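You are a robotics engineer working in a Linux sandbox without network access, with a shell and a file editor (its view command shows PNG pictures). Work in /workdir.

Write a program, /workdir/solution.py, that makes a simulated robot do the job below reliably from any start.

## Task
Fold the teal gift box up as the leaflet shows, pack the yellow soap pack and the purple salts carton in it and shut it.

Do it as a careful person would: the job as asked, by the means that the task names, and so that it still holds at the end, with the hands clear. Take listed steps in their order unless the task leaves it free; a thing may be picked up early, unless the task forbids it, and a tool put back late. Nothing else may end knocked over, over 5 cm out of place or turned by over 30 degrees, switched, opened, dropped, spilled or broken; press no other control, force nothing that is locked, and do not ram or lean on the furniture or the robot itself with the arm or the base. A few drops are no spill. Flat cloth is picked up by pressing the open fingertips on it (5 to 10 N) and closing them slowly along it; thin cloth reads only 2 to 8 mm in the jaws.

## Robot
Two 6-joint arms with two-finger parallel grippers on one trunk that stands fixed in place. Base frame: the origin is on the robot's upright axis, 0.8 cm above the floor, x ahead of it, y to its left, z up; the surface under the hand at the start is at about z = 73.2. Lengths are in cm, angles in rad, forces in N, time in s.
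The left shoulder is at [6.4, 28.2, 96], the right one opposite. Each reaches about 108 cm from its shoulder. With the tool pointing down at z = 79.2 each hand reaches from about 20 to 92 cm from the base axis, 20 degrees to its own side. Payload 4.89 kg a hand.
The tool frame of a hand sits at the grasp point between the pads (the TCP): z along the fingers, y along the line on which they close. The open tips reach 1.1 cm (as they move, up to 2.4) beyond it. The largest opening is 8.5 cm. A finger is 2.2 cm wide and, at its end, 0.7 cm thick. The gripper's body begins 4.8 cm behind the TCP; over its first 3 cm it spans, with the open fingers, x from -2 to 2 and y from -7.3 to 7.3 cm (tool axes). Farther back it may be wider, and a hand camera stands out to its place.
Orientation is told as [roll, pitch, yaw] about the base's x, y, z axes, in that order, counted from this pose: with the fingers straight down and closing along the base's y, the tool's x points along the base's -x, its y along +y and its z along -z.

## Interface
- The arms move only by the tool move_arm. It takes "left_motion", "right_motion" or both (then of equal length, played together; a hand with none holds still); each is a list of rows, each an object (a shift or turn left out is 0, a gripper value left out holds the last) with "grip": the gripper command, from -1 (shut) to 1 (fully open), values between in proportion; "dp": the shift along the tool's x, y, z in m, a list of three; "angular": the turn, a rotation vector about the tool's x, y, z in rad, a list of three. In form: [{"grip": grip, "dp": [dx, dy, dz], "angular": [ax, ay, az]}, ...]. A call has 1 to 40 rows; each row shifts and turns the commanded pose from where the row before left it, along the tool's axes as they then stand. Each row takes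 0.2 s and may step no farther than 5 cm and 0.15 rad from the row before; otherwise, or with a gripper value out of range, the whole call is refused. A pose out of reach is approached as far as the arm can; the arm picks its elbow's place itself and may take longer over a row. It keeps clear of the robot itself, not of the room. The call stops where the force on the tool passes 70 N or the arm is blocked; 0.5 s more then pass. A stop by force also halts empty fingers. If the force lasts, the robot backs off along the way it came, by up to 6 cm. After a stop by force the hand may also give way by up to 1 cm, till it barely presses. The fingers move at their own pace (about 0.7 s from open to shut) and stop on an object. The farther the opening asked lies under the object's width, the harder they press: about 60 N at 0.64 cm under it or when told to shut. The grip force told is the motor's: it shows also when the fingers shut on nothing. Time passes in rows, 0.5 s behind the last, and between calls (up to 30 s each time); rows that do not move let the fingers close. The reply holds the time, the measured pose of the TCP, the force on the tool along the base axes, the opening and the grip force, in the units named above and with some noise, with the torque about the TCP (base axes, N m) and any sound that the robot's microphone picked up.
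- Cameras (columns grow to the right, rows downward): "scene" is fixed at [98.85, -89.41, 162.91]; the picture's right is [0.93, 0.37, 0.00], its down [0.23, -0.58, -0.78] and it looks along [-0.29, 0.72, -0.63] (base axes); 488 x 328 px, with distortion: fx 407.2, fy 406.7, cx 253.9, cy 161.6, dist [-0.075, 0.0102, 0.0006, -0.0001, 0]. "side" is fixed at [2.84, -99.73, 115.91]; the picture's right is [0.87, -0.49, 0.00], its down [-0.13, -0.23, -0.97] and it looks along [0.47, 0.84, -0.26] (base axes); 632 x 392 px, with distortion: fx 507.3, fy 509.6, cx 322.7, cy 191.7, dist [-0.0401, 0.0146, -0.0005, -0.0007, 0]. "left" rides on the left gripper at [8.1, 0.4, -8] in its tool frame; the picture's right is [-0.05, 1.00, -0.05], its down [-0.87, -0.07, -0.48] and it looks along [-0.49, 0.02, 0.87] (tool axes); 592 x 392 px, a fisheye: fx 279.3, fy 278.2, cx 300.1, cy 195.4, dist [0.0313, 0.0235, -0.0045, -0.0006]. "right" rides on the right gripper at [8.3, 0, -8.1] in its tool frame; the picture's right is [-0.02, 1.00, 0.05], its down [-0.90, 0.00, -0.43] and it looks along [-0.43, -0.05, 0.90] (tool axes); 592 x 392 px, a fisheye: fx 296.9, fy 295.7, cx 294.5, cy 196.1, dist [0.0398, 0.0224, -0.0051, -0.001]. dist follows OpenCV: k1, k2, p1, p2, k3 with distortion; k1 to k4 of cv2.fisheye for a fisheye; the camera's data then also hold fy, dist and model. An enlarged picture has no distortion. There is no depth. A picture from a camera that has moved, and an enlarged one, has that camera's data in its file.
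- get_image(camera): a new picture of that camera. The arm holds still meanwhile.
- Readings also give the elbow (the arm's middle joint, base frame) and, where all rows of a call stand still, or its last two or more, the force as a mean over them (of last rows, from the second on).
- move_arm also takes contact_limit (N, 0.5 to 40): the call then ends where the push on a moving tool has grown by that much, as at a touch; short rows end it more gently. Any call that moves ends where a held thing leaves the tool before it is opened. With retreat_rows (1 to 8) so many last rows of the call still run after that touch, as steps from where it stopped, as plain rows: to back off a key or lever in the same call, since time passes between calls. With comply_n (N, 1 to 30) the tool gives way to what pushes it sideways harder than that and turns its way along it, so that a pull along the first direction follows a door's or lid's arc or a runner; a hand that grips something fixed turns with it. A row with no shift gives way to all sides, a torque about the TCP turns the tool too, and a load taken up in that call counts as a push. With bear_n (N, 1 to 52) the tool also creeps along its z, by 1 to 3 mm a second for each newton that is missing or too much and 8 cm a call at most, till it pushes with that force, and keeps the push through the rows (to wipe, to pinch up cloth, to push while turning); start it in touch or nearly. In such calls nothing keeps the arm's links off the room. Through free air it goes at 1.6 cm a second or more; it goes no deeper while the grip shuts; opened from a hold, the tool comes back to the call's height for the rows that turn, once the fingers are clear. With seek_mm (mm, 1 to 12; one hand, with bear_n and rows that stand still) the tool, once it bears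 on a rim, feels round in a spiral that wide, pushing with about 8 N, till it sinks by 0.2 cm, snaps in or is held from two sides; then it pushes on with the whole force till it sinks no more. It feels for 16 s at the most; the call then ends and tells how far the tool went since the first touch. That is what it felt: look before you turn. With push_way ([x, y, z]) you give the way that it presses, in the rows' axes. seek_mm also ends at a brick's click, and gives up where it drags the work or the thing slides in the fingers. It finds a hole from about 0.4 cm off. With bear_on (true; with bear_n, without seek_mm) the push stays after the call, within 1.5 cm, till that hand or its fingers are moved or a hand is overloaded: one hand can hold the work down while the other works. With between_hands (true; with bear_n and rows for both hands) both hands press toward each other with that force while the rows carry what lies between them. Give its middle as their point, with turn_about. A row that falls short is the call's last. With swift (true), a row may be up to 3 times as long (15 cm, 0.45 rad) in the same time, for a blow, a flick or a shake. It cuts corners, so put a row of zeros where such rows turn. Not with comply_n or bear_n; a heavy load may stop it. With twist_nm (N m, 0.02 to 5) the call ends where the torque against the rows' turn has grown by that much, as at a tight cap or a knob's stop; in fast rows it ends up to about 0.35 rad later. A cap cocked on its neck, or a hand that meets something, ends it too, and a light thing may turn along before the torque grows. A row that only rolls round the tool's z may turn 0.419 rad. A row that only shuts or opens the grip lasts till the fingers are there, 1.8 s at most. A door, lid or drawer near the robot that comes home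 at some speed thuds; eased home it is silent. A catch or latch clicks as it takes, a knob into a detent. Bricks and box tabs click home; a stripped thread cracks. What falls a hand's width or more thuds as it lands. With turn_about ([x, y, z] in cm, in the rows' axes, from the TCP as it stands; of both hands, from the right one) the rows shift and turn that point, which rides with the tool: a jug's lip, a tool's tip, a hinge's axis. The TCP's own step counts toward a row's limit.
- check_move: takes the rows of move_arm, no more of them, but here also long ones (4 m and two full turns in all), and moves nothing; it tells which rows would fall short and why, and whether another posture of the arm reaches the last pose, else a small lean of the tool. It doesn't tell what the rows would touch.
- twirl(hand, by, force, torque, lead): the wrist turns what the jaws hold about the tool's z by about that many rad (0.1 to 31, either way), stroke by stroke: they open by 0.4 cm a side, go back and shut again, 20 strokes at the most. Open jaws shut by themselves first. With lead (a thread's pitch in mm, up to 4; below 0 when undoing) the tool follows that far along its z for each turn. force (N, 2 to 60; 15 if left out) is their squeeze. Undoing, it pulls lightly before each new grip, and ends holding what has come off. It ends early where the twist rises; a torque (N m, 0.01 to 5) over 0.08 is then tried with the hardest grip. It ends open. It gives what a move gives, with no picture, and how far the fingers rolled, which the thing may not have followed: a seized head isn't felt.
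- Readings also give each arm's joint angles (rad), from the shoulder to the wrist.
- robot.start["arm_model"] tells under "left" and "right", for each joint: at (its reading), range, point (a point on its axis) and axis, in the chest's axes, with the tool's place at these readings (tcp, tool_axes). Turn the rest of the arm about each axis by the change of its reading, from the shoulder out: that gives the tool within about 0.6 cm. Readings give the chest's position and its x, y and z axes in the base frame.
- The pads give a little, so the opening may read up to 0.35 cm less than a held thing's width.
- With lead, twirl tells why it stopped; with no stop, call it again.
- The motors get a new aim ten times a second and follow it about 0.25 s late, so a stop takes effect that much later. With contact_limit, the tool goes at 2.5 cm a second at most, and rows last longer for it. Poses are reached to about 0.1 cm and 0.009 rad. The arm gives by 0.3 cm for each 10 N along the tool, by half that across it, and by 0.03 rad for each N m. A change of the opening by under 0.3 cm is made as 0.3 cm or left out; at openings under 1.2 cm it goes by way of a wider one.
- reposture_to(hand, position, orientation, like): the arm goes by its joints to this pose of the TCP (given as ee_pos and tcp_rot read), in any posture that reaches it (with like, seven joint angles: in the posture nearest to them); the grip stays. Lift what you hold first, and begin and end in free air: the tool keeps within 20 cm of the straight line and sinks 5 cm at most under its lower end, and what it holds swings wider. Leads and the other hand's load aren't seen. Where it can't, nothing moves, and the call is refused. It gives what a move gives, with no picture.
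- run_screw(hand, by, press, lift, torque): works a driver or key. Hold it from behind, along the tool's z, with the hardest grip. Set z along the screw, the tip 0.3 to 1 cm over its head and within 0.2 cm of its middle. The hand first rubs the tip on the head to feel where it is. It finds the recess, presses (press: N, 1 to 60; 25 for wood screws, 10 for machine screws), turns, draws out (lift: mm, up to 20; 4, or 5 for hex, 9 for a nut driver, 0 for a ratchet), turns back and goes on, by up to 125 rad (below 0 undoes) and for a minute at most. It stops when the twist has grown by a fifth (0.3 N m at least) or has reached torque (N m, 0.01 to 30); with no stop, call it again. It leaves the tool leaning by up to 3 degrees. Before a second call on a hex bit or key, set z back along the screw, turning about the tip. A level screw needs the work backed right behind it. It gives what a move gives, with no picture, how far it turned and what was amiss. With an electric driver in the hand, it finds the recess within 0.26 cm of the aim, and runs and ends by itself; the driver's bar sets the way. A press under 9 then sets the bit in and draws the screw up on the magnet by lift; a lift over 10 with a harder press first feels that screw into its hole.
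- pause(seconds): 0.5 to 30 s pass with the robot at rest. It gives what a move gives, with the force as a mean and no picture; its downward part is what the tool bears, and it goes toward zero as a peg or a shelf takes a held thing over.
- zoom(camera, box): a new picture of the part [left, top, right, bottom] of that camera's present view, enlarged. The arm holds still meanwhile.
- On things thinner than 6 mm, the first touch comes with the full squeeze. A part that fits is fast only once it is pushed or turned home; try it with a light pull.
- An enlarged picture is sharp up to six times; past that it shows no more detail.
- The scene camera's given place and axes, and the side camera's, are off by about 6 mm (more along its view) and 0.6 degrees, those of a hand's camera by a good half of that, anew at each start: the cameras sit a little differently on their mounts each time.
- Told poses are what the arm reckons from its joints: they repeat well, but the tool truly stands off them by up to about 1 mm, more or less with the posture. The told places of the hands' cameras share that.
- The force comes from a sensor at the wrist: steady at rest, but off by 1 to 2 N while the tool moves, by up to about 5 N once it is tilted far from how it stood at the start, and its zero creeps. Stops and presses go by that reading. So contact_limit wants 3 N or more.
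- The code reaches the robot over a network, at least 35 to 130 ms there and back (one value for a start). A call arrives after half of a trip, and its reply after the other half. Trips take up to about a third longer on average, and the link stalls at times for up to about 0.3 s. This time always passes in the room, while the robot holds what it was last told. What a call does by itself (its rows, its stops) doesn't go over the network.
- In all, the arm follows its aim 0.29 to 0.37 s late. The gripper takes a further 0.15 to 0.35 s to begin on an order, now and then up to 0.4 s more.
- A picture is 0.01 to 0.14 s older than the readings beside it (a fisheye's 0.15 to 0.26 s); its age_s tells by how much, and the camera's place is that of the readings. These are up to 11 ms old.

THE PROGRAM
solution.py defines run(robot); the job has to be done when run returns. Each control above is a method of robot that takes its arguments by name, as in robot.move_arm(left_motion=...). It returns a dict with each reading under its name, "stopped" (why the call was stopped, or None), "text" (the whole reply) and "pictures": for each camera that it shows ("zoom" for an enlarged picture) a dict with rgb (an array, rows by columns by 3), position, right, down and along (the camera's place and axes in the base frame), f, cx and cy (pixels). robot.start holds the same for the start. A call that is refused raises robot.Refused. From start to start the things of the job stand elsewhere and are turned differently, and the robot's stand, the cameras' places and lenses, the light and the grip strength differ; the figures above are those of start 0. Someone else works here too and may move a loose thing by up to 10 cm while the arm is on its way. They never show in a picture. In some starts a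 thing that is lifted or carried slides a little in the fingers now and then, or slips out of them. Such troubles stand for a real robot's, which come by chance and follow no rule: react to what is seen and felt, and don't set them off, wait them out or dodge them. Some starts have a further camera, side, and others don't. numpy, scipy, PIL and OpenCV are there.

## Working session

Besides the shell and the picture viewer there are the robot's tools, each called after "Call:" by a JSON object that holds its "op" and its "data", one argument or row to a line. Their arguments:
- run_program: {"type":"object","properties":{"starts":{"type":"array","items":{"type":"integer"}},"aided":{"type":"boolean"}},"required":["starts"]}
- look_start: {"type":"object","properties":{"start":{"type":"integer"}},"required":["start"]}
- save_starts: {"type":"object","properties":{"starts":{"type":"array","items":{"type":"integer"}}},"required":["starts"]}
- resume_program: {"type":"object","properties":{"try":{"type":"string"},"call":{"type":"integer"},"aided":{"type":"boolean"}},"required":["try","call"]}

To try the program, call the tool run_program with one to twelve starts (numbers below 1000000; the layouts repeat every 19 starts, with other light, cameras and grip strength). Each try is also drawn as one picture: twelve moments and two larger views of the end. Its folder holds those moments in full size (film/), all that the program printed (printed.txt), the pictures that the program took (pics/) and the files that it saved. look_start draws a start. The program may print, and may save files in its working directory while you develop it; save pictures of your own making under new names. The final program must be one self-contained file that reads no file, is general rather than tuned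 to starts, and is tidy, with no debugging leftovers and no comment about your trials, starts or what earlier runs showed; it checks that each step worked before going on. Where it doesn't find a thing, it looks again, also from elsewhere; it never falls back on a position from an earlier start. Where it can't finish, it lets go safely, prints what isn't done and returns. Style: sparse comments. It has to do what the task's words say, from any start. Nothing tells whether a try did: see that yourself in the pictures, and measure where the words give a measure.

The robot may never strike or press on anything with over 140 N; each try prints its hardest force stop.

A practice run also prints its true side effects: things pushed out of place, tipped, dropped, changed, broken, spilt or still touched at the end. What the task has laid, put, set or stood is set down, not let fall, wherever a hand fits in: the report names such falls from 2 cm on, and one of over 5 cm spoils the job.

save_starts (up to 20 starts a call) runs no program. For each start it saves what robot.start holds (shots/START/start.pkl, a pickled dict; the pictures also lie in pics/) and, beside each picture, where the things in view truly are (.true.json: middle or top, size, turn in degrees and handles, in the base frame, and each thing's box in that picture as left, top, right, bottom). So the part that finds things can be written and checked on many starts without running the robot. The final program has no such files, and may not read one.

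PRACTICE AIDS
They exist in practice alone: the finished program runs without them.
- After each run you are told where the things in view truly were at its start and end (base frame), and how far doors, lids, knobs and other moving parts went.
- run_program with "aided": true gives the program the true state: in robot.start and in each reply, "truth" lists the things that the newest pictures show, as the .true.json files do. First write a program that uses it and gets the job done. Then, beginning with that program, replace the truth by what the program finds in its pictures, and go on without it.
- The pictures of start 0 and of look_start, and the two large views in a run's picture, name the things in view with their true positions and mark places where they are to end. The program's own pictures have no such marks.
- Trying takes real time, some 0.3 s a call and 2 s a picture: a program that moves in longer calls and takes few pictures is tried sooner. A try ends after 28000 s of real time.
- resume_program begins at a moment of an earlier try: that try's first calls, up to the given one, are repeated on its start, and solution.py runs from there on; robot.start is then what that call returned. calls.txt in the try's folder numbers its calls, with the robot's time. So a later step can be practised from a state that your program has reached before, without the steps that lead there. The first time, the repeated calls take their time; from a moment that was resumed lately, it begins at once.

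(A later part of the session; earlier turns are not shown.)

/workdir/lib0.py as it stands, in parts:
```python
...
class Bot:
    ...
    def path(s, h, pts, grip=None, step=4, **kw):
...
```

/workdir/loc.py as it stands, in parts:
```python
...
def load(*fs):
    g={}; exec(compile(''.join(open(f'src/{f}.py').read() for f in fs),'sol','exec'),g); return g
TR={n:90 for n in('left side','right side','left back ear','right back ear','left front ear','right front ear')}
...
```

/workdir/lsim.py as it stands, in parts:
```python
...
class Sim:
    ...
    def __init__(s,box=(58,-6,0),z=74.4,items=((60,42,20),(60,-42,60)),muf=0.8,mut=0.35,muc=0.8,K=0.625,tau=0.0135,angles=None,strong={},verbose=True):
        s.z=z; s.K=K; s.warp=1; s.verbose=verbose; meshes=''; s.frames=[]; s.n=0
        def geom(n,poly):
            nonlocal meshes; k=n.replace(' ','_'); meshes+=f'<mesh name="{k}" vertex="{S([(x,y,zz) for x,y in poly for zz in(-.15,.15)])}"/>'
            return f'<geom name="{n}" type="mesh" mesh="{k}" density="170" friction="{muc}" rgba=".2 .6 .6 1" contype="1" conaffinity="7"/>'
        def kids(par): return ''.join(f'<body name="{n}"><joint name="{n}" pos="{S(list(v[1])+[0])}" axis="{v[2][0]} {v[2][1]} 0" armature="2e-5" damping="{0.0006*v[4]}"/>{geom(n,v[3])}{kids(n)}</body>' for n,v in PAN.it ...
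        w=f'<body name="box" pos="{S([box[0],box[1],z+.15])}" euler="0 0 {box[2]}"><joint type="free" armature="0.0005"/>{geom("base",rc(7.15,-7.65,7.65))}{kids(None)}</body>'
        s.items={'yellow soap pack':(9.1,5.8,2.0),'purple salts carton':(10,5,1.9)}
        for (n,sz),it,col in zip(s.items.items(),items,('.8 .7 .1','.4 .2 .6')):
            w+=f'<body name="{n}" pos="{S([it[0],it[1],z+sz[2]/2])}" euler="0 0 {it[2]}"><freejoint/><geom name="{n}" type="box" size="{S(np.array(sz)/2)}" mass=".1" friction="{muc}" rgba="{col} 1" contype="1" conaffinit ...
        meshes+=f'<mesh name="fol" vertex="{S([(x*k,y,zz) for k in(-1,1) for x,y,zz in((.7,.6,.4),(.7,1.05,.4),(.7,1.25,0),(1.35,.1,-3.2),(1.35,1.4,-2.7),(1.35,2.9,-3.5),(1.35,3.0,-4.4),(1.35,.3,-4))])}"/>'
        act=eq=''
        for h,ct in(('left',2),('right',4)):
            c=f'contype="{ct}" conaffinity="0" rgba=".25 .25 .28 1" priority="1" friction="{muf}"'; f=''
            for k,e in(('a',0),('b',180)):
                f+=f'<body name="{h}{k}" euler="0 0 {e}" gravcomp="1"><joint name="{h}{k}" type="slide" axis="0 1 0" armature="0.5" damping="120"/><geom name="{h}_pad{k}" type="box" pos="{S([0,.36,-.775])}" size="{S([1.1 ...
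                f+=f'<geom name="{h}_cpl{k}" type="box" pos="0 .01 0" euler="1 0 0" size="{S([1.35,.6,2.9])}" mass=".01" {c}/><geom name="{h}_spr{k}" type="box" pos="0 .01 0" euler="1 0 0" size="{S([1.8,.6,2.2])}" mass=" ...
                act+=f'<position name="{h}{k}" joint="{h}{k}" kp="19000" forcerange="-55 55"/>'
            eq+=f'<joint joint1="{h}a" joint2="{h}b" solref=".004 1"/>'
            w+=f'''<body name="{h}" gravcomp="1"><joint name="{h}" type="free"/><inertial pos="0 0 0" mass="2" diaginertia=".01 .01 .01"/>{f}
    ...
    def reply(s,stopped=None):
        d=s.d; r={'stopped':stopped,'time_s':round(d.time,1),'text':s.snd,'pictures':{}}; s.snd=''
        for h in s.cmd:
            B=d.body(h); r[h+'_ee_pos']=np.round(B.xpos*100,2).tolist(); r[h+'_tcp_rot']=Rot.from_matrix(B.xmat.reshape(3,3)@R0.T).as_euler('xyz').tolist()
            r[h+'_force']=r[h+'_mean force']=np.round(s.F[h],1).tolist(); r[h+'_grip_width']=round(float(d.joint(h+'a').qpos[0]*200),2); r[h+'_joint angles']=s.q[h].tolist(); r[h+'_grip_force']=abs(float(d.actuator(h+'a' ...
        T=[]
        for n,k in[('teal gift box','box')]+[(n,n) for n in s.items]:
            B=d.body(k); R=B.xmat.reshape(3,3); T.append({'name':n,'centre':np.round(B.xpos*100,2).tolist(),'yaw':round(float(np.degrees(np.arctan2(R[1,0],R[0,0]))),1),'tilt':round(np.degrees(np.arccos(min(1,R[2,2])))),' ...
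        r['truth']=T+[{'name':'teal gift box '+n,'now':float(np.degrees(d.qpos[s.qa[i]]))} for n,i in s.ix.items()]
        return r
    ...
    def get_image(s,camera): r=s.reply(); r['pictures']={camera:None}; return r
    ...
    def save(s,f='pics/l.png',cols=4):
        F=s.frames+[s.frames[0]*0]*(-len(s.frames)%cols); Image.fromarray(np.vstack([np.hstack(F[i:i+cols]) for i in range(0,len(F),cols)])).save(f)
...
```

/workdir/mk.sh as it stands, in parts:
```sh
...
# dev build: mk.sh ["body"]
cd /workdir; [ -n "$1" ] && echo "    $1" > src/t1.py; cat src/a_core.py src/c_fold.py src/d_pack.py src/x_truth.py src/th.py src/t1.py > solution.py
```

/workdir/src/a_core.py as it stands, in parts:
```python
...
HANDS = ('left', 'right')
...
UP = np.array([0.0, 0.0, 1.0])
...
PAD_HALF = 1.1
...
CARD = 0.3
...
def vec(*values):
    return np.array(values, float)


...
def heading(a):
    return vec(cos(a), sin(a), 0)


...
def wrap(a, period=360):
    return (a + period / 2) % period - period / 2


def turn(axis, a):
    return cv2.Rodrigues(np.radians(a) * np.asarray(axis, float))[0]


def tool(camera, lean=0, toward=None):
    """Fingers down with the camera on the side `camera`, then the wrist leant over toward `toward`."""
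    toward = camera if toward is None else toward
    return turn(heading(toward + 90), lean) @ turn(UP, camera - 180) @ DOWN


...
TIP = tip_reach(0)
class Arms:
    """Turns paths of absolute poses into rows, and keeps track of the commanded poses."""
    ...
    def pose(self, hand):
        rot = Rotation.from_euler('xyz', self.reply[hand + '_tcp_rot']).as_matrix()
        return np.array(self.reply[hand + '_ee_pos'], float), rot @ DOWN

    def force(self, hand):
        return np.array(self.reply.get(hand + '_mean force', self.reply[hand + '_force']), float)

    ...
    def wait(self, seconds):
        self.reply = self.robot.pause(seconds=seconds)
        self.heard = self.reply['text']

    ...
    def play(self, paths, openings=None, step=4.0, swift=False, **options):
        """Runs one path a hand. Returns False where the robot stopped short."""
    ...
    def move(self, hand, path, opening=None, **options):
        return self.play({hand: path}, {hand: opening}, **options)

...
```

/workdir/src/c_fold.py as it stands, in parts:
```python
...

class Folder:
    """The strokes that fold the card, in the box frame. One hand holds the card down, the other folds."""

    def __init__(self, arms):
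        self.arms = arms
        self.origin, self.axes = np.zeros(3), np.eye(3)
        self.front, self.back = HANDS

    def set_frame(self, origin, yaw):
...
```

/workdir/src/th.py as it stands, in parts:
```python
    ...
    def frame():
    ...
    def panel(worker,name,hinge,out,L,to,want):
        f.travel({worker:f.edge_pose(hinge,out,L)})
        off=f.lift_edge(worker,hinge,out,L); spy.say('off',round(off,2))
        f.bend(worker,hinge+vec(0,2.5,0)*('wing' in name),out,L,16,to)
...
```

View /workdir/pics/m.png

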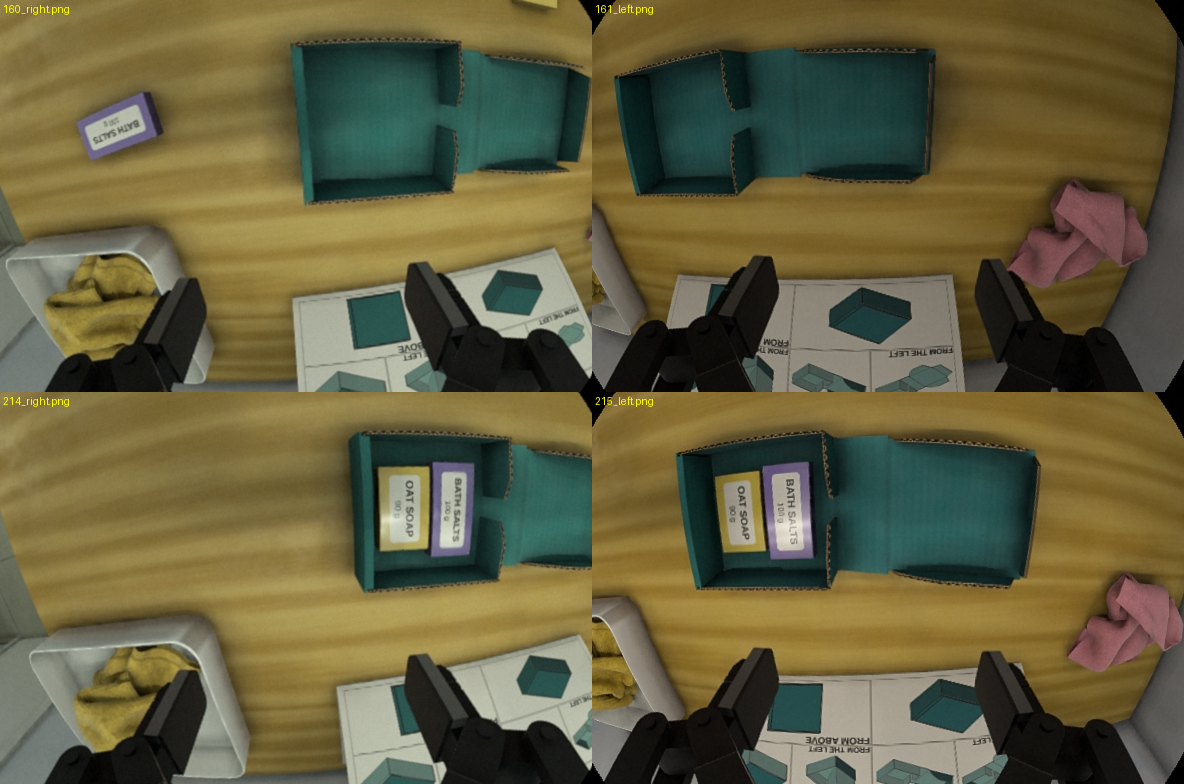

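```bash
cd /workdir && mkdir -p old && cp src/*.py old/ && python3 - <<'E'
s=open('src/c_fold.py').read()
head=s[:s.index('class Folder')]
s='\n\n'+s[s.index('class Folder'):]
open('src/c_fold.py','w').write(s)
E
cat > src/b_box.py <<'E'


HALF_U, HALF_V, WALL = 7.15, 7.65, 5.32
EAR_V = 7.33
TOP_STRIP, INNER = 0.68, 5.15
LID, LID_HALF, WING, FLAP = 14.3, 6.71, 4.54, 4.4
LID_START = HALF_V + WALL
MIDDLE_V = 6.3
FACE = -HALF_V - 0.05
LEADING = vec(-PAD_HALF, 0, TIP)
HEEL = vec(PAD_HALF, 0, TIP)


def cut_blank():
    """Each panel's parent, a point of its crease, its heading out of the crease and its outline when flat."""
    def band(half, v0, v1, end_half=None):
        return np.array([(-half, v0), (half, v0), (end_half or half, v1), (-(end_half or half), v1)])
    side = np.array([(7.15, -7.33), (12.47, -7.33), (12.47, 7.33), (7.15, 7.33)])
    ear = np.array([(7.48, 7.33), (12.33, 7.33), (12.33, 11.3), (11.3, 13.3), (7.48, 13.3)])
    wing = np.array([(6.71, 13.55), (8.3, 14.1), (9.3, 15.2), (10.4, 16.8), (11.25, 18.5), (11.25, 24.8), (6.71, 26.55)])
    panels = {'floor': (None, vec(0, 0, 0), 0, band(7.15, -7.65, 7.65))}
    for name, parent, outline in (('front', 'floor', band(7.3, -7.65, -12.96)), ('strip', 'front', band(6.9, -12.96, -13.63)),
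                                  ('inner', 'strip', band(6.9, -13.63, -18.8, 6.6)), ('back', 'floor', band(7.15, 7.65, 12.98)),
                                  ('lid', 'back', band(6.71, 12.98, 27.28)), ('flap', 'lid', band(6.2, 27.28, 31.68, 5.1))):
        panels[name] = (parent, vec(0, outline[0, 1], 0), 90 * np.sign(outline[0, 1]), outline)
    for su in (1, -1):
        panels['side', su] = ('floor', vec(su * HALF_U, 0, 0), 90 - 90 * su, side * (su, 1))
        panels['wing', su] = ('lid', vec(su * LID_HALF, LID_START + 8, 0), 90 - 90 * su, wing * (su, 1))
        panels['tab', su] = ('inner', vec(0, -18.8, 0), -90, band(1.75, -18.7, -19.1) + (su * 3.95, 0))
        for sv in (1, -1):
            panels['ear', su, sv] = (('side', su), vec(0, sv * EAR_V, 0), 90 * sv, ear * (su, sv))
    return panels


PANELS = cut_blank()


def along_outline(corners, spacing=0.5):
    edges = zip(corners, np.roll(corners, -1, 0))
    return np.vstack([np.linspace(a, b, int(np.linalg.norm(b - a) / spacing) + 1, endpoint=False) for a, b in edges])


OUTLINES = {name: np.pad(along_outline(panel[3]), ((0, 0), (0, 1)), constant_values=CARD / 2) for name, panel in PANELS.items()}


class Box:
    """What is known of the box: where it lies and how far each crease is folded."""

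    def __init__(self, origin, yaw):
        self.origin, self.yaw, self.mirror = np.array(origin, float), yaw, 1
        self.angles = dict.fromkeys(PANELS, 0.0)

    @property
    def axes(self):
        return np.column_stack([heading(self.yaw) * self.mirror, heading(self.yaw + 90), UP])

    def to_base(self, points):
        return self.origin + points @ self.axes.T

    def to_box(self, points):
        return (points - self.origin) @ self.axes

    def folds(self):
        """For each panel the turn and the shift that bring it from flat to where it stands."""
        folds = {None: (np.eye(3), np.zeros(3))}
        for name, (parent, hinge, out, _) in PANELS.items():
            rot, shift = folds[parent]
            if self.angles[name]:
                swing, pivot = turn(heading(out - 90), self.angles[name]), hinge + UP * CARD / 2
                rot, shift = rot @ swing, shift + rot @ (pivot - swing @ pivot)
            folds[name] = rot, shift
        return folds

    def faces(self, eye):
        """The outline of each panel's face that is turned toward `eye`, in the base frame."""
        folds, eye, axes, faces = self.folds(), self.to_box(eye), self.axes, []
        for name, outline in OUTLINES.items():
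            rot, shift = folds[name]
            points = outline @ rot.T + shift
            faces.append(self.origin + (points + rot[:, 2] * CARD / 2 * np.tanh((eye - points[0]) @ rot[:, 2])) @ axes.T)
        return faces
E
cat > src/b_see.py <<'E'


CELL = 0.5
GRID = np.stack(np.meshgrid(np.arange(10, 125, CELL), np.arange(-80, 80, CELL), [0.0], indexing='ij'), -1)[:, :, 0]


def cells(points):
    """Base-frame points as (column, row) of the table map."""
    return (points[..., 1::-1] - GRID[0, 0, 1::-1]) / CELL


def disc(radius):
    return cv2.getStructuringElement(cv2.MORPH_ELLIPSE, (2 * radius + 1, 2 * radius + 1))


def filled(shape, polygons):
    mask = np.zeros(shape[:2], np.uint8)
    for polygon in polygons:
        cv2.fillPoly(mask, [np.round(polygon * 16).astype(np.int32)], 1, shift=4)
    return mask


def depth_in(mask):
    return cv2.distanceTransform(mask.astype(np.uint8), cv2.DIST_L2, 5)


def lookup(image, pixels):
    return ndimage.map_coordinates(image, [pixels[..., 1], pixels[..., 0]], order=1, output=float)


class View:
    """A picture with its camera. `mount` is how that camera is shifted and turned on its bracket."""

    def __init__(self, name, picture, mount):
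        self.name, self.picture, self.mount = name, picture, mount
        self.told_axes = np.array([picture['right'], picture['down'], picture['along']], float)
        self.rgb = cv2.GaussianBlur(np.asarray(picture['rgb'], np.float32), (0, 0), 0.7) + 4
        red, green, blue = self.rgb.transpose(2, 0, 1)
        self.tealness = np.clip((np.minimum(green, 1.15 * blue) - red) / np.maximum(green, blue), -0.1, 0.6)
        teal = (self.tealness > 0.24) & (green > 22) & (blue < 1.3 * green + 6)
        wood = (red - blue > 0.09 * red) & (red > 45)
        neutral = cv2.morphologyEx((~teal & ~wood).astype(np.uint8), cv2.MORPH_OPEN, disc(3))
        neutral[[0, -1]] = neutral[:, [0, -1]] = 1
        self.known = (cv2.dilate(neutral, disc(2)) == 0).astype(np.float32)
        self.vote = np.where(teal, 1, -1) * self.known
        self.outside = cv2.GaussianBlur(np.maximum(depth_in(self.vote < 0) - 0.5, 0)
                                        - np.maximum(depth_in(self.vote > 0) - 0.5, 0), (0, 0), 0.8)

    @property
    def eye(self):
        return self.picture['position'] + self.mount[:3] @ self.told_axes

    def project(self, points):
        picture = self.picture
        x, y, z = np.moveaxis((points - self.eye) @ (turn(self.mount[3:], 1) @ self.told_axes).T, -1, 0)
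        k = picture.get('dist', [0] * 5)
        if picture.get('model') == 'fisheye':
            r = np.hypot(x, y) + 1e-9
            t = np.minimum(np.arctan2(r, z), 1.6)
            scale = t * np.polyval([*k[3::-1], 1], t * t) / r
            x, y = x * scale, y * scale
        else:
            z = np.maximum(z, np.hypot(x, y) / 1.5)
            x, y = x / z, y / z
            r2 = x * x + y * y
            scale = np.polyval([k[4], k[1], k[0], 1], r2)
            x, y = (x * scale + 2 * k[2] * x * y + k[3] * (r2 + 2 * x * x),
                    y * scale + k[2] * (r2 + 2 * y * y) + 2 * k[3] * x * y)
        return np.stack([picture['f'] * x + picture['cx'], picture.get('fy', picture['f']) * y + picture['cy']], -1)

    def rim_of(self, faces):
        """Which points of these outlines lie on the rim of their common silhouette, and in plain view."""
        pixels = [self.project(face) for face in faces]
        inside = depth_in(cv2.morphologyEx(filled(np.multiply(self.rgb.shape, 2), [2 * p for p in pixels]), cv2.MORPH_CLOSE, disc(5)))
        pixels = np.vstack(pixels)
        return (lookup(inside, 2 * pixels) < 2.2) & (lookup(self.known, pixels) > 0.9)


def search_box(box, views):
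    """Puts the box where its footprint matches the teal in the pictures best."""
    votes = np.array([lookup(view.vote, view.project(GRID + UP * (box.origin[2] + CARD))) for view in views])
    votes = (votes.sum(0) / np.maximum(np.abs(votes).sum(0), 1)).astype(np.float32)
    best, half = (-np.inf,), 76
    padded = np.pad(votes, half)
    for box.yaw in range(0, 360, 4):
        faces = box.faces(box.origin + UP * 50)
        footprint = filled((2 * half + 1,) * 2, [(face - box.origin)[:, 1::-1] / CELL + half for face in faces])
        pattern = 2.0 * footprint - cv2.dilate(footprint, disc(7))
        _, score, _, (column, row) = cv2.minMaxLoc(cv2.matchTemplate(padded, pattern.astype(np.float32), cv2.TM_CCORR))
        best = max(best, (score, box.yaw, row, column))
    box.yaw, box.origin[:2] = best[1], GRID[best[2], best[3], :2]


def fit_box(box, views, creases=(), mounts=(), height=False):
    """Lays the box's silhouette on the teal in the pictures. Returns the share of the seen rim that agrees."""
    start = np.r_[box.origin[:2], box.yaw, 0, box.origin[2:2 + height], [box.angles[c] for c in creases], np.ravel(mounts)]
    prior = np.r_[start[:len(start) - 6 * len(mounts)], np.zeros(6 * len(mounts))]
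    doubt = np.r_[10, 10, 20, 1, [2] * height, [10] * len(creases), [0.3] * 6 * len(mounts)]

    def misses(values):
        box.origin[:2], box.yaw, blur = values[:2], values[2], values[3]
        box.origin[2:2 + height] = values[4:4 + height]
        box.angles.update(zip(creases, values[4 + height:]))
        for mount, value in zip(mounts, values[4 + height + len(creases):].reshape(-1, 6)):
            mount[:] = value
        seen = [lookup(view.outside, view.project(np.vstack(box.faces(view.eye))[rim])) for view, rim in zip(views, rims)]
        return np.r_[np.concatenate(seen) - blur, (values - prior) / doubt]

    values = start
    for tolerance in (6, 2, 0.8):
        rims = [view.rim_of(box.faces(view.eye)) for view in views]
        values = least_squares(misses, values, loss='cauchy', f_scale=tolerance, x_scale='jac', ftol=1e-4, max_nfev=25).x
        gaps = misses(values)[:-len(values)]
    return (np.abs(gaps) < 1.8).sum() / max(len(gaps), 60)
E
cat > vt.py <<'E'
import pickle,json,glob,time,sys
import numpy as np
np.set_printoptions(precision=2,suppress=True,linewidth=200)
import os
PARTS=[p for p in('a_core','b_box','b_see','b_item','c_fold','d_pack','e_plan','f_job') if os.path.exists(f'/workdir/src/{p}.py')]
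for f in PARTS: exec(compile(open(f'/workdir/src/{f}.py').read(),f'src/{f}.py','exec'))
from PIL import Image
def pic(f):
    c=json.load(open(f.replace('.png','.json')))
    for k in('position','right','down','along'): c[k]=np.array(c[k])
    c['rgb']=np.array(Image.open(f).convert('RGB')); return c
def truth(n):
    th={}
    for f in glob.glob(f'shots/{n}/pics/*.true.json'):
        for t in json.load(open(f))['things']: th[t['name'].replace('teal gift box ','')]=t
    return th
def sheet(ims,cols,f='pics/m.png',scale=1):
    ims=[np.dstack([i]*3) if i.ndim==2 else i for i in ims]; H=max(i.shape[0] for i in ims); W=max(i.shape[1] for i in ims)
    ims=[np.pad(i.clip(0,255).astype(np.uint8),((0,H-i.shape[0]),(0,W-i.shape[1]),(0,0))) for i in ims]; ims+=[ims[0]*0]*(-len(ims)%cols)
    M=np.vstack([np.hstack(ims[i:i+cols]) for i in range(0,len(ims),cols)])
    Image.fromarray(cv2.resize(M,None,fx=scale,fy=scale,interpolation=cv2.INTER_AREA)).save(f)
E
python3 - <<'E'
exec(open('vt.py').read())
for n in range(39):
    s=pickle.load(open(f'shots/{n}/start.pkl','rb')); t=truth(n); t0=time.time()
    V=[View(k,p,np.zeros(6)) for k,p in s['pictures'].items() if k!='side']
    b=Box((0,0,73.5),0); search_box(b,V); c=b.origin.copy(); q=fit_box(b,V,height=True)
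    B=t.get('teal gift box') or truth((n+19)%38)['teal gift box']
    print(n,round(q,2),b.origin-np.r_[B['centre'][:2],B['foot_top_z'][0]],round(wrap(b.yaw-B['yaw']),1),round(time.time()-t0,1), B['foot_top_z'][0])
print({k:type(v) for k,v in s['pictures']['left'].items()})
E
```

```text
0 0.88 [-0.52 -0.19  0.41] 0.1 0.3 73.2
1 0.83 [ 0.03 -0.09  0.11] -0.1 0.2 73.5
2 0.77 [ 0.06 -0.04  0.73] 0.4 0.2 74.0
3 0.86 [-0.13 -0.51  0.55] -0.0 0.2 74.7
4 0.91 [-0.31 -0.17  0.63] 0.1 0.2 73.4
5 0.67 [-0.3  -0.57 -0.08] -0.3 0.2 74.7
6 0.98 [ 0.12 -0.41 -0.11] 0.3 0.2 74.4
7 0.64 [-0.24  0.49 -0.2 ] 0.2 0.2 73.0
8 0.62 [ 0.61 -0.31 -0.56] 0.3 0.3 74.4
9 0.88 [-0.09 -0.38  0.04] -0.0 0.2 73.9
10 0.89 [-0.17  0.27  0.49] 0.2 0.2 73.5
11 0.95 [ 0.03 -0.47 -0.05] -0.6 0.2 74.2
12 0.82 [ 0.17  0.   -0.51] -0.2 0.2 74.7
13 0.71 [-0.03 -0.02 -0.5 ] -0.6 0.2 74.7
14 0.79 [-0.07 -0.37 -0.14] 0.3 0.2 74.4
15 0.77 [-0.13 -0.5   0.62] 0.0 0.2 74.6
16 0.97 [-0.53  0.03  0.79] -0.2 0.2 74.8
17 0.82 [-0.2  -0.04  0.72] 0.6 0.2 74.4
18 0.89 [-0.01 -0.06 -0.22] 0.4 0.2 74.3
19 0.85 [-0.18  0.1   0.28] 0.3 0.2 73.2
20 0.83 [0.01 0.01 0.04] -0.3 0.2 73.5
21 0.69 [-0.22 -0.15  0.29] 0.2 0.2 74.0
22 0.82 [-0.39 -0.22 -0.04] -0.4 0.2 74.7
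23 0.68 [0.29 0.03 0.41] 0.0 0.2 73.4
24 0.83 [-0.84 -0.03 -0.2 ] 0.0 0.2 74.7
25 0.74 [-0.45 -0.43 -0.01] 0.3 0.2 74.4
26 0.82 [-0.13 -0.49  0.32] 0.0 0.2 73.0
27 0.72 [-0.2   0.25  0.09] 0.4 0.2 74.4
28 0.77 [ 0.1  -0.07 -0.71] 0.2 0.2 73.9
29 0.71 [-0.25 -0.68 -1.18] 0.3 0.3 73.5
30 0.81 [-0.04 -0.13 -0.39] -0.6 0.2 74.2
31 0.82 [-0.29  0.   -0.08] 0.0 0.2 74.7
32 0.68 [-0.2  -0.27  0.65] -0.3 0.2 74.7
33 0.86 [-0.12 -0.12 -0.31] 0.3 0.2 74.4
34 0.92 [ 0.27  0.12 -0.01] 0.0 0.2 74.6
35 0.68 [-0.17 -0.07  0.35] -0.1 0.2 74.8
36 0.75 [ 0.55 -0.46  0.01] 0.2 0.2 74.4
37 0.66 [-0.17  0.06  1.34] 0.5 0.2 74.3
38 0.97 [-0.12 -0.01  0.17] 0.5 0.2 73.2
{'position': <class 'numpy.ndarray'>, 'right': <class 'numpy.ndarray'>, 'down': <class 'numpy.ndarray'>, 'along': <class 'numpy.ndarray'>, 'f': <class 'float'>, 'cx': <class 'float'>, 'cy': <class 'float'>, 'fy': <class 'float'>, 'dist': <class 'numpy.ndarray'>, 'model': <class 'str'>, 'age_s': <class 'float'>, 'rgb': <class 'numpy.ndarray'>}
```

```bash
cd /workdir && cat > src/t_survey.py <<'E'

def run(robot):
    arms=Arms(robot); log=open('log.txt','w'); th={t['name']:t for t in robot.start['truth']}
    V=[View(k,p,np.zeros(6)) for k,p in robot.start['pictures'].items() if k!='side']
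    b=Box((0,0,73.8),0); search_box(b,V); fit_box(b,V)
    m=b.to_base(vec(0,MIDDLE_V,0)); x=np.clip(m[0]-6,44,62); z=b.origin[2]
    def go(f,op=8.5):
        ok=arms.play({h:[f(s)] for h,s in zip(HANDS,(1,-1))},dict.fromkeys(HANDS,op),step=5,swift=True); arms.wait(.5)
        if not ok: print('STOP',arms.heard[-300:],file=log)
    def shots():
        for h in HANDS:
            for t in robot.get_image(camera=h)['truth']: th[t['name']]=t
    go(lambda s:(vec(x,32*s,z+25),tool(180,12,0))); shots(); robot.get_image(camera='scene')
    go(lambda s:(vec(x,m[1]+17*s,z+22),tool(180+35*s,10,35*s))); shots()
    go(lambda s:(vec(x+4,m[1]+15*s,z+20),tool(180-85*s))); shots()
    its=sorted([th[k] for k in('yellow soap pack','purple salts carton')],key=lambda t:-t['centre'][1])
    go(lambda s:(vec(*its[s<0]['centre'][:2],z+13),tool(180+wrap(its[s<0]['yaw'],180)))); shots()
    go(lambda s:(vec(x,m[1]+25*s,z+16),tool(180)),0)
    for h,s in zip(HANDS,(1,-1)):
        back=arms.aim[h]; p=b.to_base(vec(0,3,0))
        arms.move(h,[(p+UP*(TIP+8),tool(180)),(p+UP*(TIP+2.2),tool(180),2)]); arms.shift(h,-UP*4,step=.4,contact_limit=5); arms.wait(.5)
        print(h,'touch',arms.pose(h)[0][2]-TIP-CARD,arms.force(h),th['teal gift box']['foot_top_z'],arms.reply['time_s'],file=log)
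        arms.move(h,[(p+UP*(TIP+8),tool(180)),back])
    import json; json.dump([robot.start['truth'],list(th.values())],open('truth.json','w'))
E
cat src/a_core.py src/b_box.py src/b_see.py src/t_survey.py > solution.py
```

```text
(no output)
```

Call:
{"op": "run_program", "data": {
  "starts": [11,12,15,18],
  "aided": true
}}

```text
start 11: the program ran to its end; ended at 35 s after 27 calls; force stops 0; side effects: none; picture: runs/033_start11/film.png
truly, at the start (base frame, cm): teal gift box middle [56.3, 9.0, 74.3], turned 85.0 degrees; yellow soap pack middle [67.4, 25.3, 75.1], turned -4.0 degrees; teal gift box inside top [56.2, 9.0, 74.5], turned 85.0 degrees; purple salts carton middle [52.6, -42.6, 75.1], turned 3.0 degrees; teal gift box left front ear middle [65.6, -1.7, 74.3], turned to -0.0 degrees (shut 90.0, open 0.0); teal gift box right side middle [57.2, 18.8, 74.3], turned to -0.0 degrees (shut 90.0, open 0.0); teal gift box right back ear middle [47.0, 19.7, 74.3], turned to 0.0 degrees (shut 90.0, open 0.0); teal gift box left side middle [55.4, -0.8, 74.3], turned to -0.0 degrees (shut 90.0, open 0.0); teal gift box right front ear middle [67.4, 17.8, 74.3], turned to -0.0 degrees (shut 90.0, open 0.0); teal gift box right lid wing middle [36.8, 19.6, 74.3], turned to 0.0 degrees (shut 90.0, open 0.0); teal gift box back wall middle [46.0, 10.0, 74.3], turned to -0.0 degrees (shut 90.0, open 0.0); teal gift box left back ear middle [45.2, 0.2, 74.3], turned to 0.0 degrees (shut 90.0, open 0.0); teal gift box front wall middle [66.6, 8.0, 74.3], turned to -0.0 degrees (shut 90.0, open 0.0); gift box leaflet middle [94.6, -8.4, 87.5], turned -93.0 degrees; teal gift box wall top middle [69.6, 7.8, 74.3], turned to -0.0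 degrees (shut 90.0, open 0.0); teal gift box inner wall middle [72.5, 7.5, 74.3], turned to 0.0 degrees (shut 90.0, open 0.0)
truly, at the end (base frame, cm): teal gift box middle [56.3, 9.0, 74.3], turned 85.0 degrees; yellow soap pack middle [67.4, 25.3, 75.1], turned -4.0 degrees; teal gift box inside top [56.2, 9.0, 74.5], turned 85.0 degrees; purple salts carton middle [52.6, -42.6, 75.1], turned 3.0 degrees; teal gift box right back ear middle [47.0, 19.7, 74.3], turned to 0.0 degrees (shut 90.0, open 0.0); teal gift box left back ear middle [45.2, 0.2, 74.3], turned to 0.0 degrees (shut 90.0, open 0.0); teal gift box right lid wing middle [36.8, 19.6, 74.3], turned to 0.0 degrees (shut 90.0, open 0.0); teal gift box left side middle [55.4, -0.8, 74.3], turned to 0.0 degrees (shut 90.0, open 0.0); teal gift box left lid wing middle [35.2, 2.2, 74.3], turned to 0.0 degrees (shut 90.0, open 0.0); teal gift box right side middle [57.3, 18.8, 74.3], turned to 0.0 degrees (shut 90.0, open 0.0); teal gift box back wall middle [46.1, 10.0, 74.3], turned to -0.0 degrees (shut 90.0, open 0.0); teal gift box lid middle [36.3, 10.9, 74.3], turned to 0.0 degrees (shut 90.0, open 0.0); teal gift box left front ear middle [65.6, -1.7, 74.3], turned to 0.0 degrees (shut 90.0, open 0.0); teal gift box lid flap middle [27.0, 11.8, 74.3], turned to -0.0 degrees (shut 90.0, open 0.0); teal gift box right front ear middle [67.5, 17.8, 74.3], turned to 0.0 degrees (shut 90.0, open 0.0); teal gift box front wall middle [66.6, 8.0, 74.3], turned to 0.0 degrees (shut 90.0, open 0.0)
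truly, parts that move: teal gift box left front ear turns from 90 (shut) to 0 (open) degrees: -0 at the start, -0 to -0 on the way, 0 at the end; teal gift box right side turns from 90 (shut) to 0 (open) degrees: -0 at the start, -0 to -0 on the way, 0 at the end; teal gift box right back ear turns from 90 (shut) to 0 (open) degrees: 0 at the start, 0 to 0 on the way, 0 at the end; teal gift box left side turns from 90 (shut) to 0 (open) degrees: -0 at the start, -0 to -0 on the way, 0 at the end; teal gift box right front ear turns from 90 (shut) to 0 (open) degrees: -0 at the start, -0 to -0 on the way, 0 at the end; teal gift box right lid wing turns from 90 (shut) to 0 (open) degrees: 0 at the start, 0 to 0 on the way, 0 at the end; teal gift box back wall turns from 90 (shut) to 0 (open) degrees: -0 at the start, -0 to -0 on the way, -0 at the end; teal gift box left back ear turns from 90 (shut) to 0 (open) degrees: 0 at the start, 0 to 0 on the way, 0 at the end

start 12: the program ran to its end; ended at 34 s after 27 calls; force stops 0; side effects: none; picture: runs/033_start12/film.png
truly, at the start (base frame, cm): teal gift box middle [68.3, 17.3, 74.8], turned -141.0 degrees; yellow soap pack middle [62.4, 54.8, 75.6], turned 28.0 degrees; teal gift box inside top [68.4, 17.2, 75.0], turned -141.0 degrees; purple salts carton middle [71.6, -18.4, 75.6], turned -18.0 degrees; teal gift box right back ear middle [67.1, 3.2, 74.8], turned to 0.0 degrees (shut 90.0, open 0.0); teal gift box right side middle [60.7, 11.2, 74.8], turned to -0.0 degrees (shut 90.0, open 0.0); teal gift box right lid wing middle [74.4, -4.1, 74.8], turned to 0.0 degrees (shut 90.0, open 0.0); teal gift box inner wall middle [58.1, 30.0, 74.8], turned to 0.0 degrees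 (shut 90.0, open 0.0); teal gift box right front ear middle [54.3, 19.2, 74.8], turned to -0.0 degrees (shut 90.0, open 0.0); teal gift box back wall middle [74.8, 9.3, 74.8], turned to -0.0 degrees (shut 90.0, open 0.0); teal gift box wall top middle [60.0, 27.7, 74.8], turned to -0.0 degrees (shut 90.0, open 0.0); teal gift box left front ear middle [69.5, 31.5, 74.8], turned to -0.0 degrees (shut 90.0, open 0.0); teal gift box front wall middle [61.8, 25.4, 74.8], turned to -0.0 degrees (shut 90.0, open 0.0); teal gift box lid middle [80.9, 1.7, 74.8], turned to 0.0 degrees (shut 90.0, open 0.0); teal gift box lid flap middle [86.8, -5.6, 74.8], turned to 0.0 degrees (shut 90.0, open 0.0); towel middle [82.2, 63.7, 77.2], its own corners [[83.8, 54.5, 75.0], [88.4, 63.8, 75.0], [86.2, 75.4, 75.0], [77.8, 55.4, 77.9]], 20% lying open
truly, at the end (base frame, cm): teal gift box middle [68.3, 17.3, 74.8], turned -141.0 degrees; yellow soap pack middle [62.4, 54.8, 75.6], turned 28.0 degrees; teal gift box inside top [68.5, 17.2, 75.0], turned -141.0 degrees; purple salts carton middle [71.6, -18.4, 75.6], turned -18.0 degrees; teal gift box inner wall middle [58.1, 30.0, 74.8], turned to -0.0 degrees (shut 90.0, open 0.0); teal gift box left front ear middle [69.5, 31.5, 74.8], turned to 0.0 degrees (shut 90.0, open 0.0); teal gift box wall top middle [60.0, 27.7, 74.8], turned to -0.0 degrees (shut 90.0, open 0.0); teal gift box front wall middle [61.9, 25.4, 74.8], turned to 0.0 degrees (shut 90.0, open 0.0); teal gift box right lid wing middle [74.4, -4.1, 74.8], turned to 0.0 degrees (shut 90.0, open 0.0); teal gift box right back ear middle [67.2, 3.2, 74.8], turned to 0.0 degrees (shut 90.0, open 0.0); teal gift box left side middle [76.0, 23.5, 74.8], turned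 to 0.0 degrees (shut 90.0, open 0.0); teal gift box right front ear middle [54.3, 19.2, 74.8], turned to 0.0 degrees (shut 90.0, open 0.0); teal gift box lid middle [81.0, 1.7, 74.8], turned to 0.0 degrees (shut 90.0, open 0.0); teal gift box right side middle [60.7, 11.2, 74.8], turned to 0.0 degrees (shut 90.0, open 0.0); teal gift box back wall middle [74.8, 9.3, 74.8], turned to -0.0 degrees (shut 90.0, open 0.0); teal gift box lid flap middle [86.8, -5.6, 74.8], turned to 0.0 degrees (shut 90.0, open 0.0)
truly, parts that move: teal gift box right back ear turns from 90 (shut) to 0 (open) degrees: 0 at the start, 0 to 0 on the way, 0 at the end; teal gift box right side turns from 90 (shut) to 0 (open) degrees: -0 at the start, -0 to -0 on the way, 0 at the end; teal gift box right lid wing turns from 90 (shut) to 0 (open) degrees: 0 at the start, 0 to 0 on the way, 0 at the end; teal gift box inner wall turns from 90 (shut) to 0 (open) degrees: 0 at the start, 0 to 0 on the way, -0 at the end; teal gift box right front ear turns from 90 (shut) to 0 (open) degrees: -0 at the start, -0 to -0 on the way, 0 at the end; teal gift box back wall turns from 90 (shut) to 0 (open) degrees: -0 at the start, -0 to -0 on the way, -0 at the end; teal gift box wall top turns from 90 (shut) to 0 (open) degrees: -0 at the start, -0 to -0 on the way, -0 at the end; teal gift box left front ear turns from 90 (shut) to 0 (open) degrees: -0 at the start, -0 to -0 on the way, 0 at the end

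start 15: the program ran to its end; ended at 33 s after 27 calls; force stops 0; side effects: none; picture: runs/033_start15/film.png
truly, at the start (base frame, cm): teal gift box middle [73.9, 3.1, 74.7], turned 42.0 degrees; yellow soap pack middle [68.8, -31.7, 75.5], turned 121.0 degrees; teal gift box inside top [73.8, 3.3, 74.9], turned 42.0 degrees; purple salts carton middle [72.1, 32.4, 75.5], turned 92.0 degrees; teal gift box lid flap middle [54.1, 25.0, 74.7], turned to 0.0 degrees (shut 90.0, open 0.0); teal gift box left lid wing middle [53.7, 12.5, 74.7], turned to 0.0 degrees (shut 90.0, open 0.0); teal gift box lid middle [60.4, 18.1, 74.7], turned to 0.0 degrees (shut 90.0, open 0.0); teal gift box right lid wing middle [66.7, 24.2, 74.7], turned to 0.0 degrees (shut 90.0, open 0.0); teal gift box back wall middle [67.0, 10.8, 74.7], turned to -0.0 degrees (shut 90.0, open 0.0); teal gift box left back ear middle [59.7, 4.2, 74.7], turned to 0.0 degrees (shut 90.0, open 0.0); teal gift box left side middle [66.6, -3.4, 74.7], turned to -0.0 degrees (shut 90.0, open 0.0); teal gift box left front ear middle [73.5, -11.0, 74.7], turned to -0.0 degrees (shut 90.0, open 0.0); teal gift box right back ear middle [74.3, 17.3, 74.7], turned to 0.0 degrees (shut 90.0, open 0.0); teal gift box front wall middle [80.8, -4.5, 74.7], turned to -0.0 degrees (shut 90.0, open 0.0); teal gift box wall top middle [82.8, -6.7, 74.7], turned to -0.0 degrees (shut 90.0, open 0.0); teal gift box right side middle [81.2, 9.7, 74.7], turned to -0.0 degrees (shut 90.0, open 0.0)
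truly, at the end (base frame, cm): teal gift box middle [73.9, 3.1, 74.8], turned 42.0 degrees; yellow soap pack middle [68.8, -31.7, 75.5], turned 121.0 degrees; teal gift box inside top [73.8, 3.3, 74.9], turned 42.0 degrees; purple salts carton middle [72.1, 32.4, 75.5], turned 92.0 degrees; teal gift box right lid wing middle [66.7, 24.2, 74.8], turned to 0.0 degrees (shut 90.0, open 0.0); teal gift box lid flap middle [54.2, 25.0, 74.7], turned to 0.0 degrees (shut 90.0, open 0.0); teal gift box left front ear middle [73.5, -11.0, 74.8], turned to -0.0 degrees (shut 90.0, open 0.0); teal gift box left side middle [66.6, -3.4, 74.8], turned to 0.0 degrees (shut 90.0, open 0.0); teal gift box lid middle [60.4, 18.1, 74.8], turned to -0.0 degrees (shut 90.0, open 0.0); teal gift box right back ear middle [74.3, 17.3, 74.8], turned to 0.0 degrees (shut 90.0, open 0.0); teal gift box left back ear middle [59.7, 4.2, 74.8], turned to 0.0 degrees (shut 90.0, open 0.0); teal gift box left lid wing middle [53.7, 12.5, 74.8], turned to -0.0 degrees (shut 90.0, open 0.0); teal gift box front wall middle [80.8, -4.5, 74.8], turned to 0.0 degrees (shut 90.0, open 0.0); teal gift box back wall middle [67.0, 10.8, 74.8], turned to 0.0 degrees (shut 90.0, open 0.0); teal gift box wall top middle [82.8, -6.7, 74.8], turned to -0.0 degrees (shut 90.0, open 0.0); teal gift box inner wall middle [84.8, -8.9, 74.7], turned to -0.0 degrees (shut 90.0, open 0.0)
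truly, parts that move: teal gift box lid flap turns from 90 (shut) to 0 (open) degrees: 0 at the start, 0 to 0 on the way, 0 at the end; teal gift box left lid wing turns from 90 (shut) to 0 (open) degrees: 0 at the start, 0 to 0 on the way, -0 at the end; teal gift box lid turns from 90 (shut) to 0 (open) degrees: 0 at the start, 0 to 0 on the way, -0 at the end; teal gift box right lid wing turns from 90 (shut) to 0 (open) degrees: 0 at the start, 0 to 0 on the way, 0 at the end; teal gift box back wall turns from 90 (shut) to 0 (open) degrees: -0 at the start, -0 to -0 on the way, 0 at the end; teal gift box left back ear turns from 90 (shut) to 0 (open) degrees: 0 at the start, 0 to 0 on the way, 0 at the end; teal gift box left side turns from 90 (shut) to 0 (open) degrees: -0 at the start, -0 to -0 on the way, 0 at the end; teal gift box left front ear turns from 90 (shut) to 0 (open) degrees: -0 at the start, -0 to -0 on the way, -0 at the end

start 18: the program ran to its end; ended at 36 s after 27 calls; force stops 0; side effects: none; picture: runs/033_start18/film.png
truly, at the start (base frame, cm): teal gift box middle [49.8, 6.8, 74.4], turned 162.0 degrees; yellow soap pack middle [48.9, -29.3, 75.2], turned -82.0 degrees; teal gift box inside top [49.7, 6.6, 74.6], turned 162.0 degrees; purple salts carton middle [51.2, 44.6, 75.2], turned -91.0 degrees; teal gift box left back ear middle [56.0, -6.0, 74.4], turned to 0.0 degrees (shut 90.0, open 0.0); teal gift box left lid wing middle [51.9, -15.4, 74.4], turned to 0.0 degrees (shut 90.0, open 0.0); teal gift box back wall middle [46.6, -3.1, 74.4], turned to -0.0 degrees (shut 90.0, open 0.0); teal gift box lid middle [43.7, -12.4, 74.4], turned to 0.0 degrees (shut 90.0, open 0.0); teal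 gift box left side middle [59.1, 3.8, 74.4], turned to -0.0 degrees (shut 90.0, open 0.0); teal gift box lid flap middle [40.9, -21.3, 74.4], turned to 0.0 degrees (shut 90.0, open 0.0); teal gift box right lid wing middle [35.3, -10.1, 74.4], turned to 0.0 degrees (shut 90.0, open 0.0); teal gift box right back ear middle [37.3, -0.1, 74.4], turned to 0.0 degrees (shut 90.0, open 0.0); towel middle [71.1, 52.9, 76.9], its own corners [[72.2, 43.6, 74.6], [77.3, 52.7, 74.6], [75.6, 64.4, 74.6], [66.3, 44.8, 77.6]], 20% lying open; teal gift box inner wall middle [54.7, 22.3, 74.4], turned to 0.0 degrees (shut 90.0, open 0.0); teal gift box left front ear middle [62.2, 13.6, 74.4], turned to -0.0 degrees (shut 90.0, open 0.0); teal gift box right side middle [40.4, 9.7, 74.4], turned to -0.0 degrees (shut 90.0, open 0.0)
truly, at the end (base frame, cm): teal gift box middle [49.8, 6.8, 74.4], turned 162.0 degrees; yellow soap pack middle [48.9, -29.3, 75.2], turned -82.0 degrees; teal gift box inside top [49.7, 6.6, 74.6], turned 162.0 degrees; purple salts carton middle [51.2, 44.6, 75.2], turned -91.0 degrees; teal gift box lid flap middle [40.9, -21.3, 74.4], turned to 0.0 degrees (shut 90.0, open 0.0); teal gift box right front ear middle [43.5, 19.5, 74.4], turned to -0.0 degrees (shut 90.0, open 0.0); teal gift box inner wall middle [54.7, 22.3, 74.4], turned to 0.0 degrees (shut 90.0, open 0.0); teal gift box wall top middle [53.8, 19.4, 74.4], turned to 0.0 degrees (shut 90.0, open 0.0); teal gift box lid middle [43.7, -12.4, 74.4], turned to -0.0 degrees (shut 90.0, open 0.0); teal gift box left lid wing middle [51.9, -15.4, 74.4], turned to -0.0 degrees (shut 90.0, open 0.0); teal gift box front wall middle [52.9, 16.6, 74.4], turned to -0.0 degrees (shut 90.0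, open 0.0); teal gift box right side middle [40.4, 9.7, 74.4], turned to 0.0 degrees (shut 90.0, open 0.0); teal gift box right lid wing middle [35.3, -10.1, 74.4], turned to -0.0 degrees (shut 90.0, open 0.0); teal gift box back wall middle [46.6, -3.1, 74.4], turned to 0.0 degrees (shut 90.0, open 0.0); teal gift box left front ear middle [62.2, 13.6, 74.4], turned to -0.0 degrees (shut 90.0, open 0.0); teal gift box left back ear middle [56.0, -6.0, 74.4], turned to 0.0 degrees (shut 90.0, open 0.0)
truly, parts that move: teal gift box left back ear turns from 90 (shut) to 0 (open) degrees: 0 at the start, 0 to 0 on the way, 0 at the end; teal gift box left lid wing turns from 90 (shut) to 0 (open) degrees: 0 at the start, 0 to 0 on the way, -0 at the end; teal gift box back wall turns from 90 (shut) to 0 (open) degrees: -0 at the start, -0 to -0 on the way, 0 at the end; teal gift box lid turns from 90 (shut) to 0 (open) degrees: 0 at the start, 0 to 0 on the way, -0 at the end; teal gift box left side turns from 90 (shut) to 0 (open) degrees: -0 at the start, -0 to -0 on the way, 0 at the end; teal gift box lid flap turns from 90 (shut) to 0 (open) degrees: 0 at the start, 0 to 0 on the way, 0 at the end; teal gift box right lid wing turns from 90 (shut) to 0 (open) degrees: 0 at the start, 0 to 0 on the way, -0 at the end; teal gift box right back ear turns from 90 (shut) to 0 (open) degrees: 0 at the start, 0 to 0 on the way, 0 at the end
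```

```bash
cd /workdir; tail -n 5 runs/03[2-5]*/log.txt
```

```text
==> runs/033_start11/log.txt <==
left touch 74.14832192447007 [0.61 0.2  0.11] [74.2, 74.5] 23.8
right touch 74.15832192447007 [0.26 0.92 1.25] [74.2, 74.5] 32.8

==> runs/033_start12/log.txt <==
left touch 74.65832192447007 [-0.15 -0.08  0.68] [74.7, 75.0] 23.0
right touch 74.64832192447007 [ 0.07 -0.36 -0.02] [74.7, 75.0] 31.6

==> runs/033_start15/log.txt <==
left touch 74.50832192447007 [0.26 0.63 1.15] [74.6, 74.9] 22.1
right touch 74.58832192447007 [-0.21  0.03  0.73] [74.6, 74.9] 30.3

==> runs/033_start18/log.txt <==
left touch 74.24832192447006 [-0.08  0.56  1.25] [74.3, 74.6] 24.1
right touch 74.26832192447007 [0.3  0.01 0.53] [74.3, 74.6] 33.4
```

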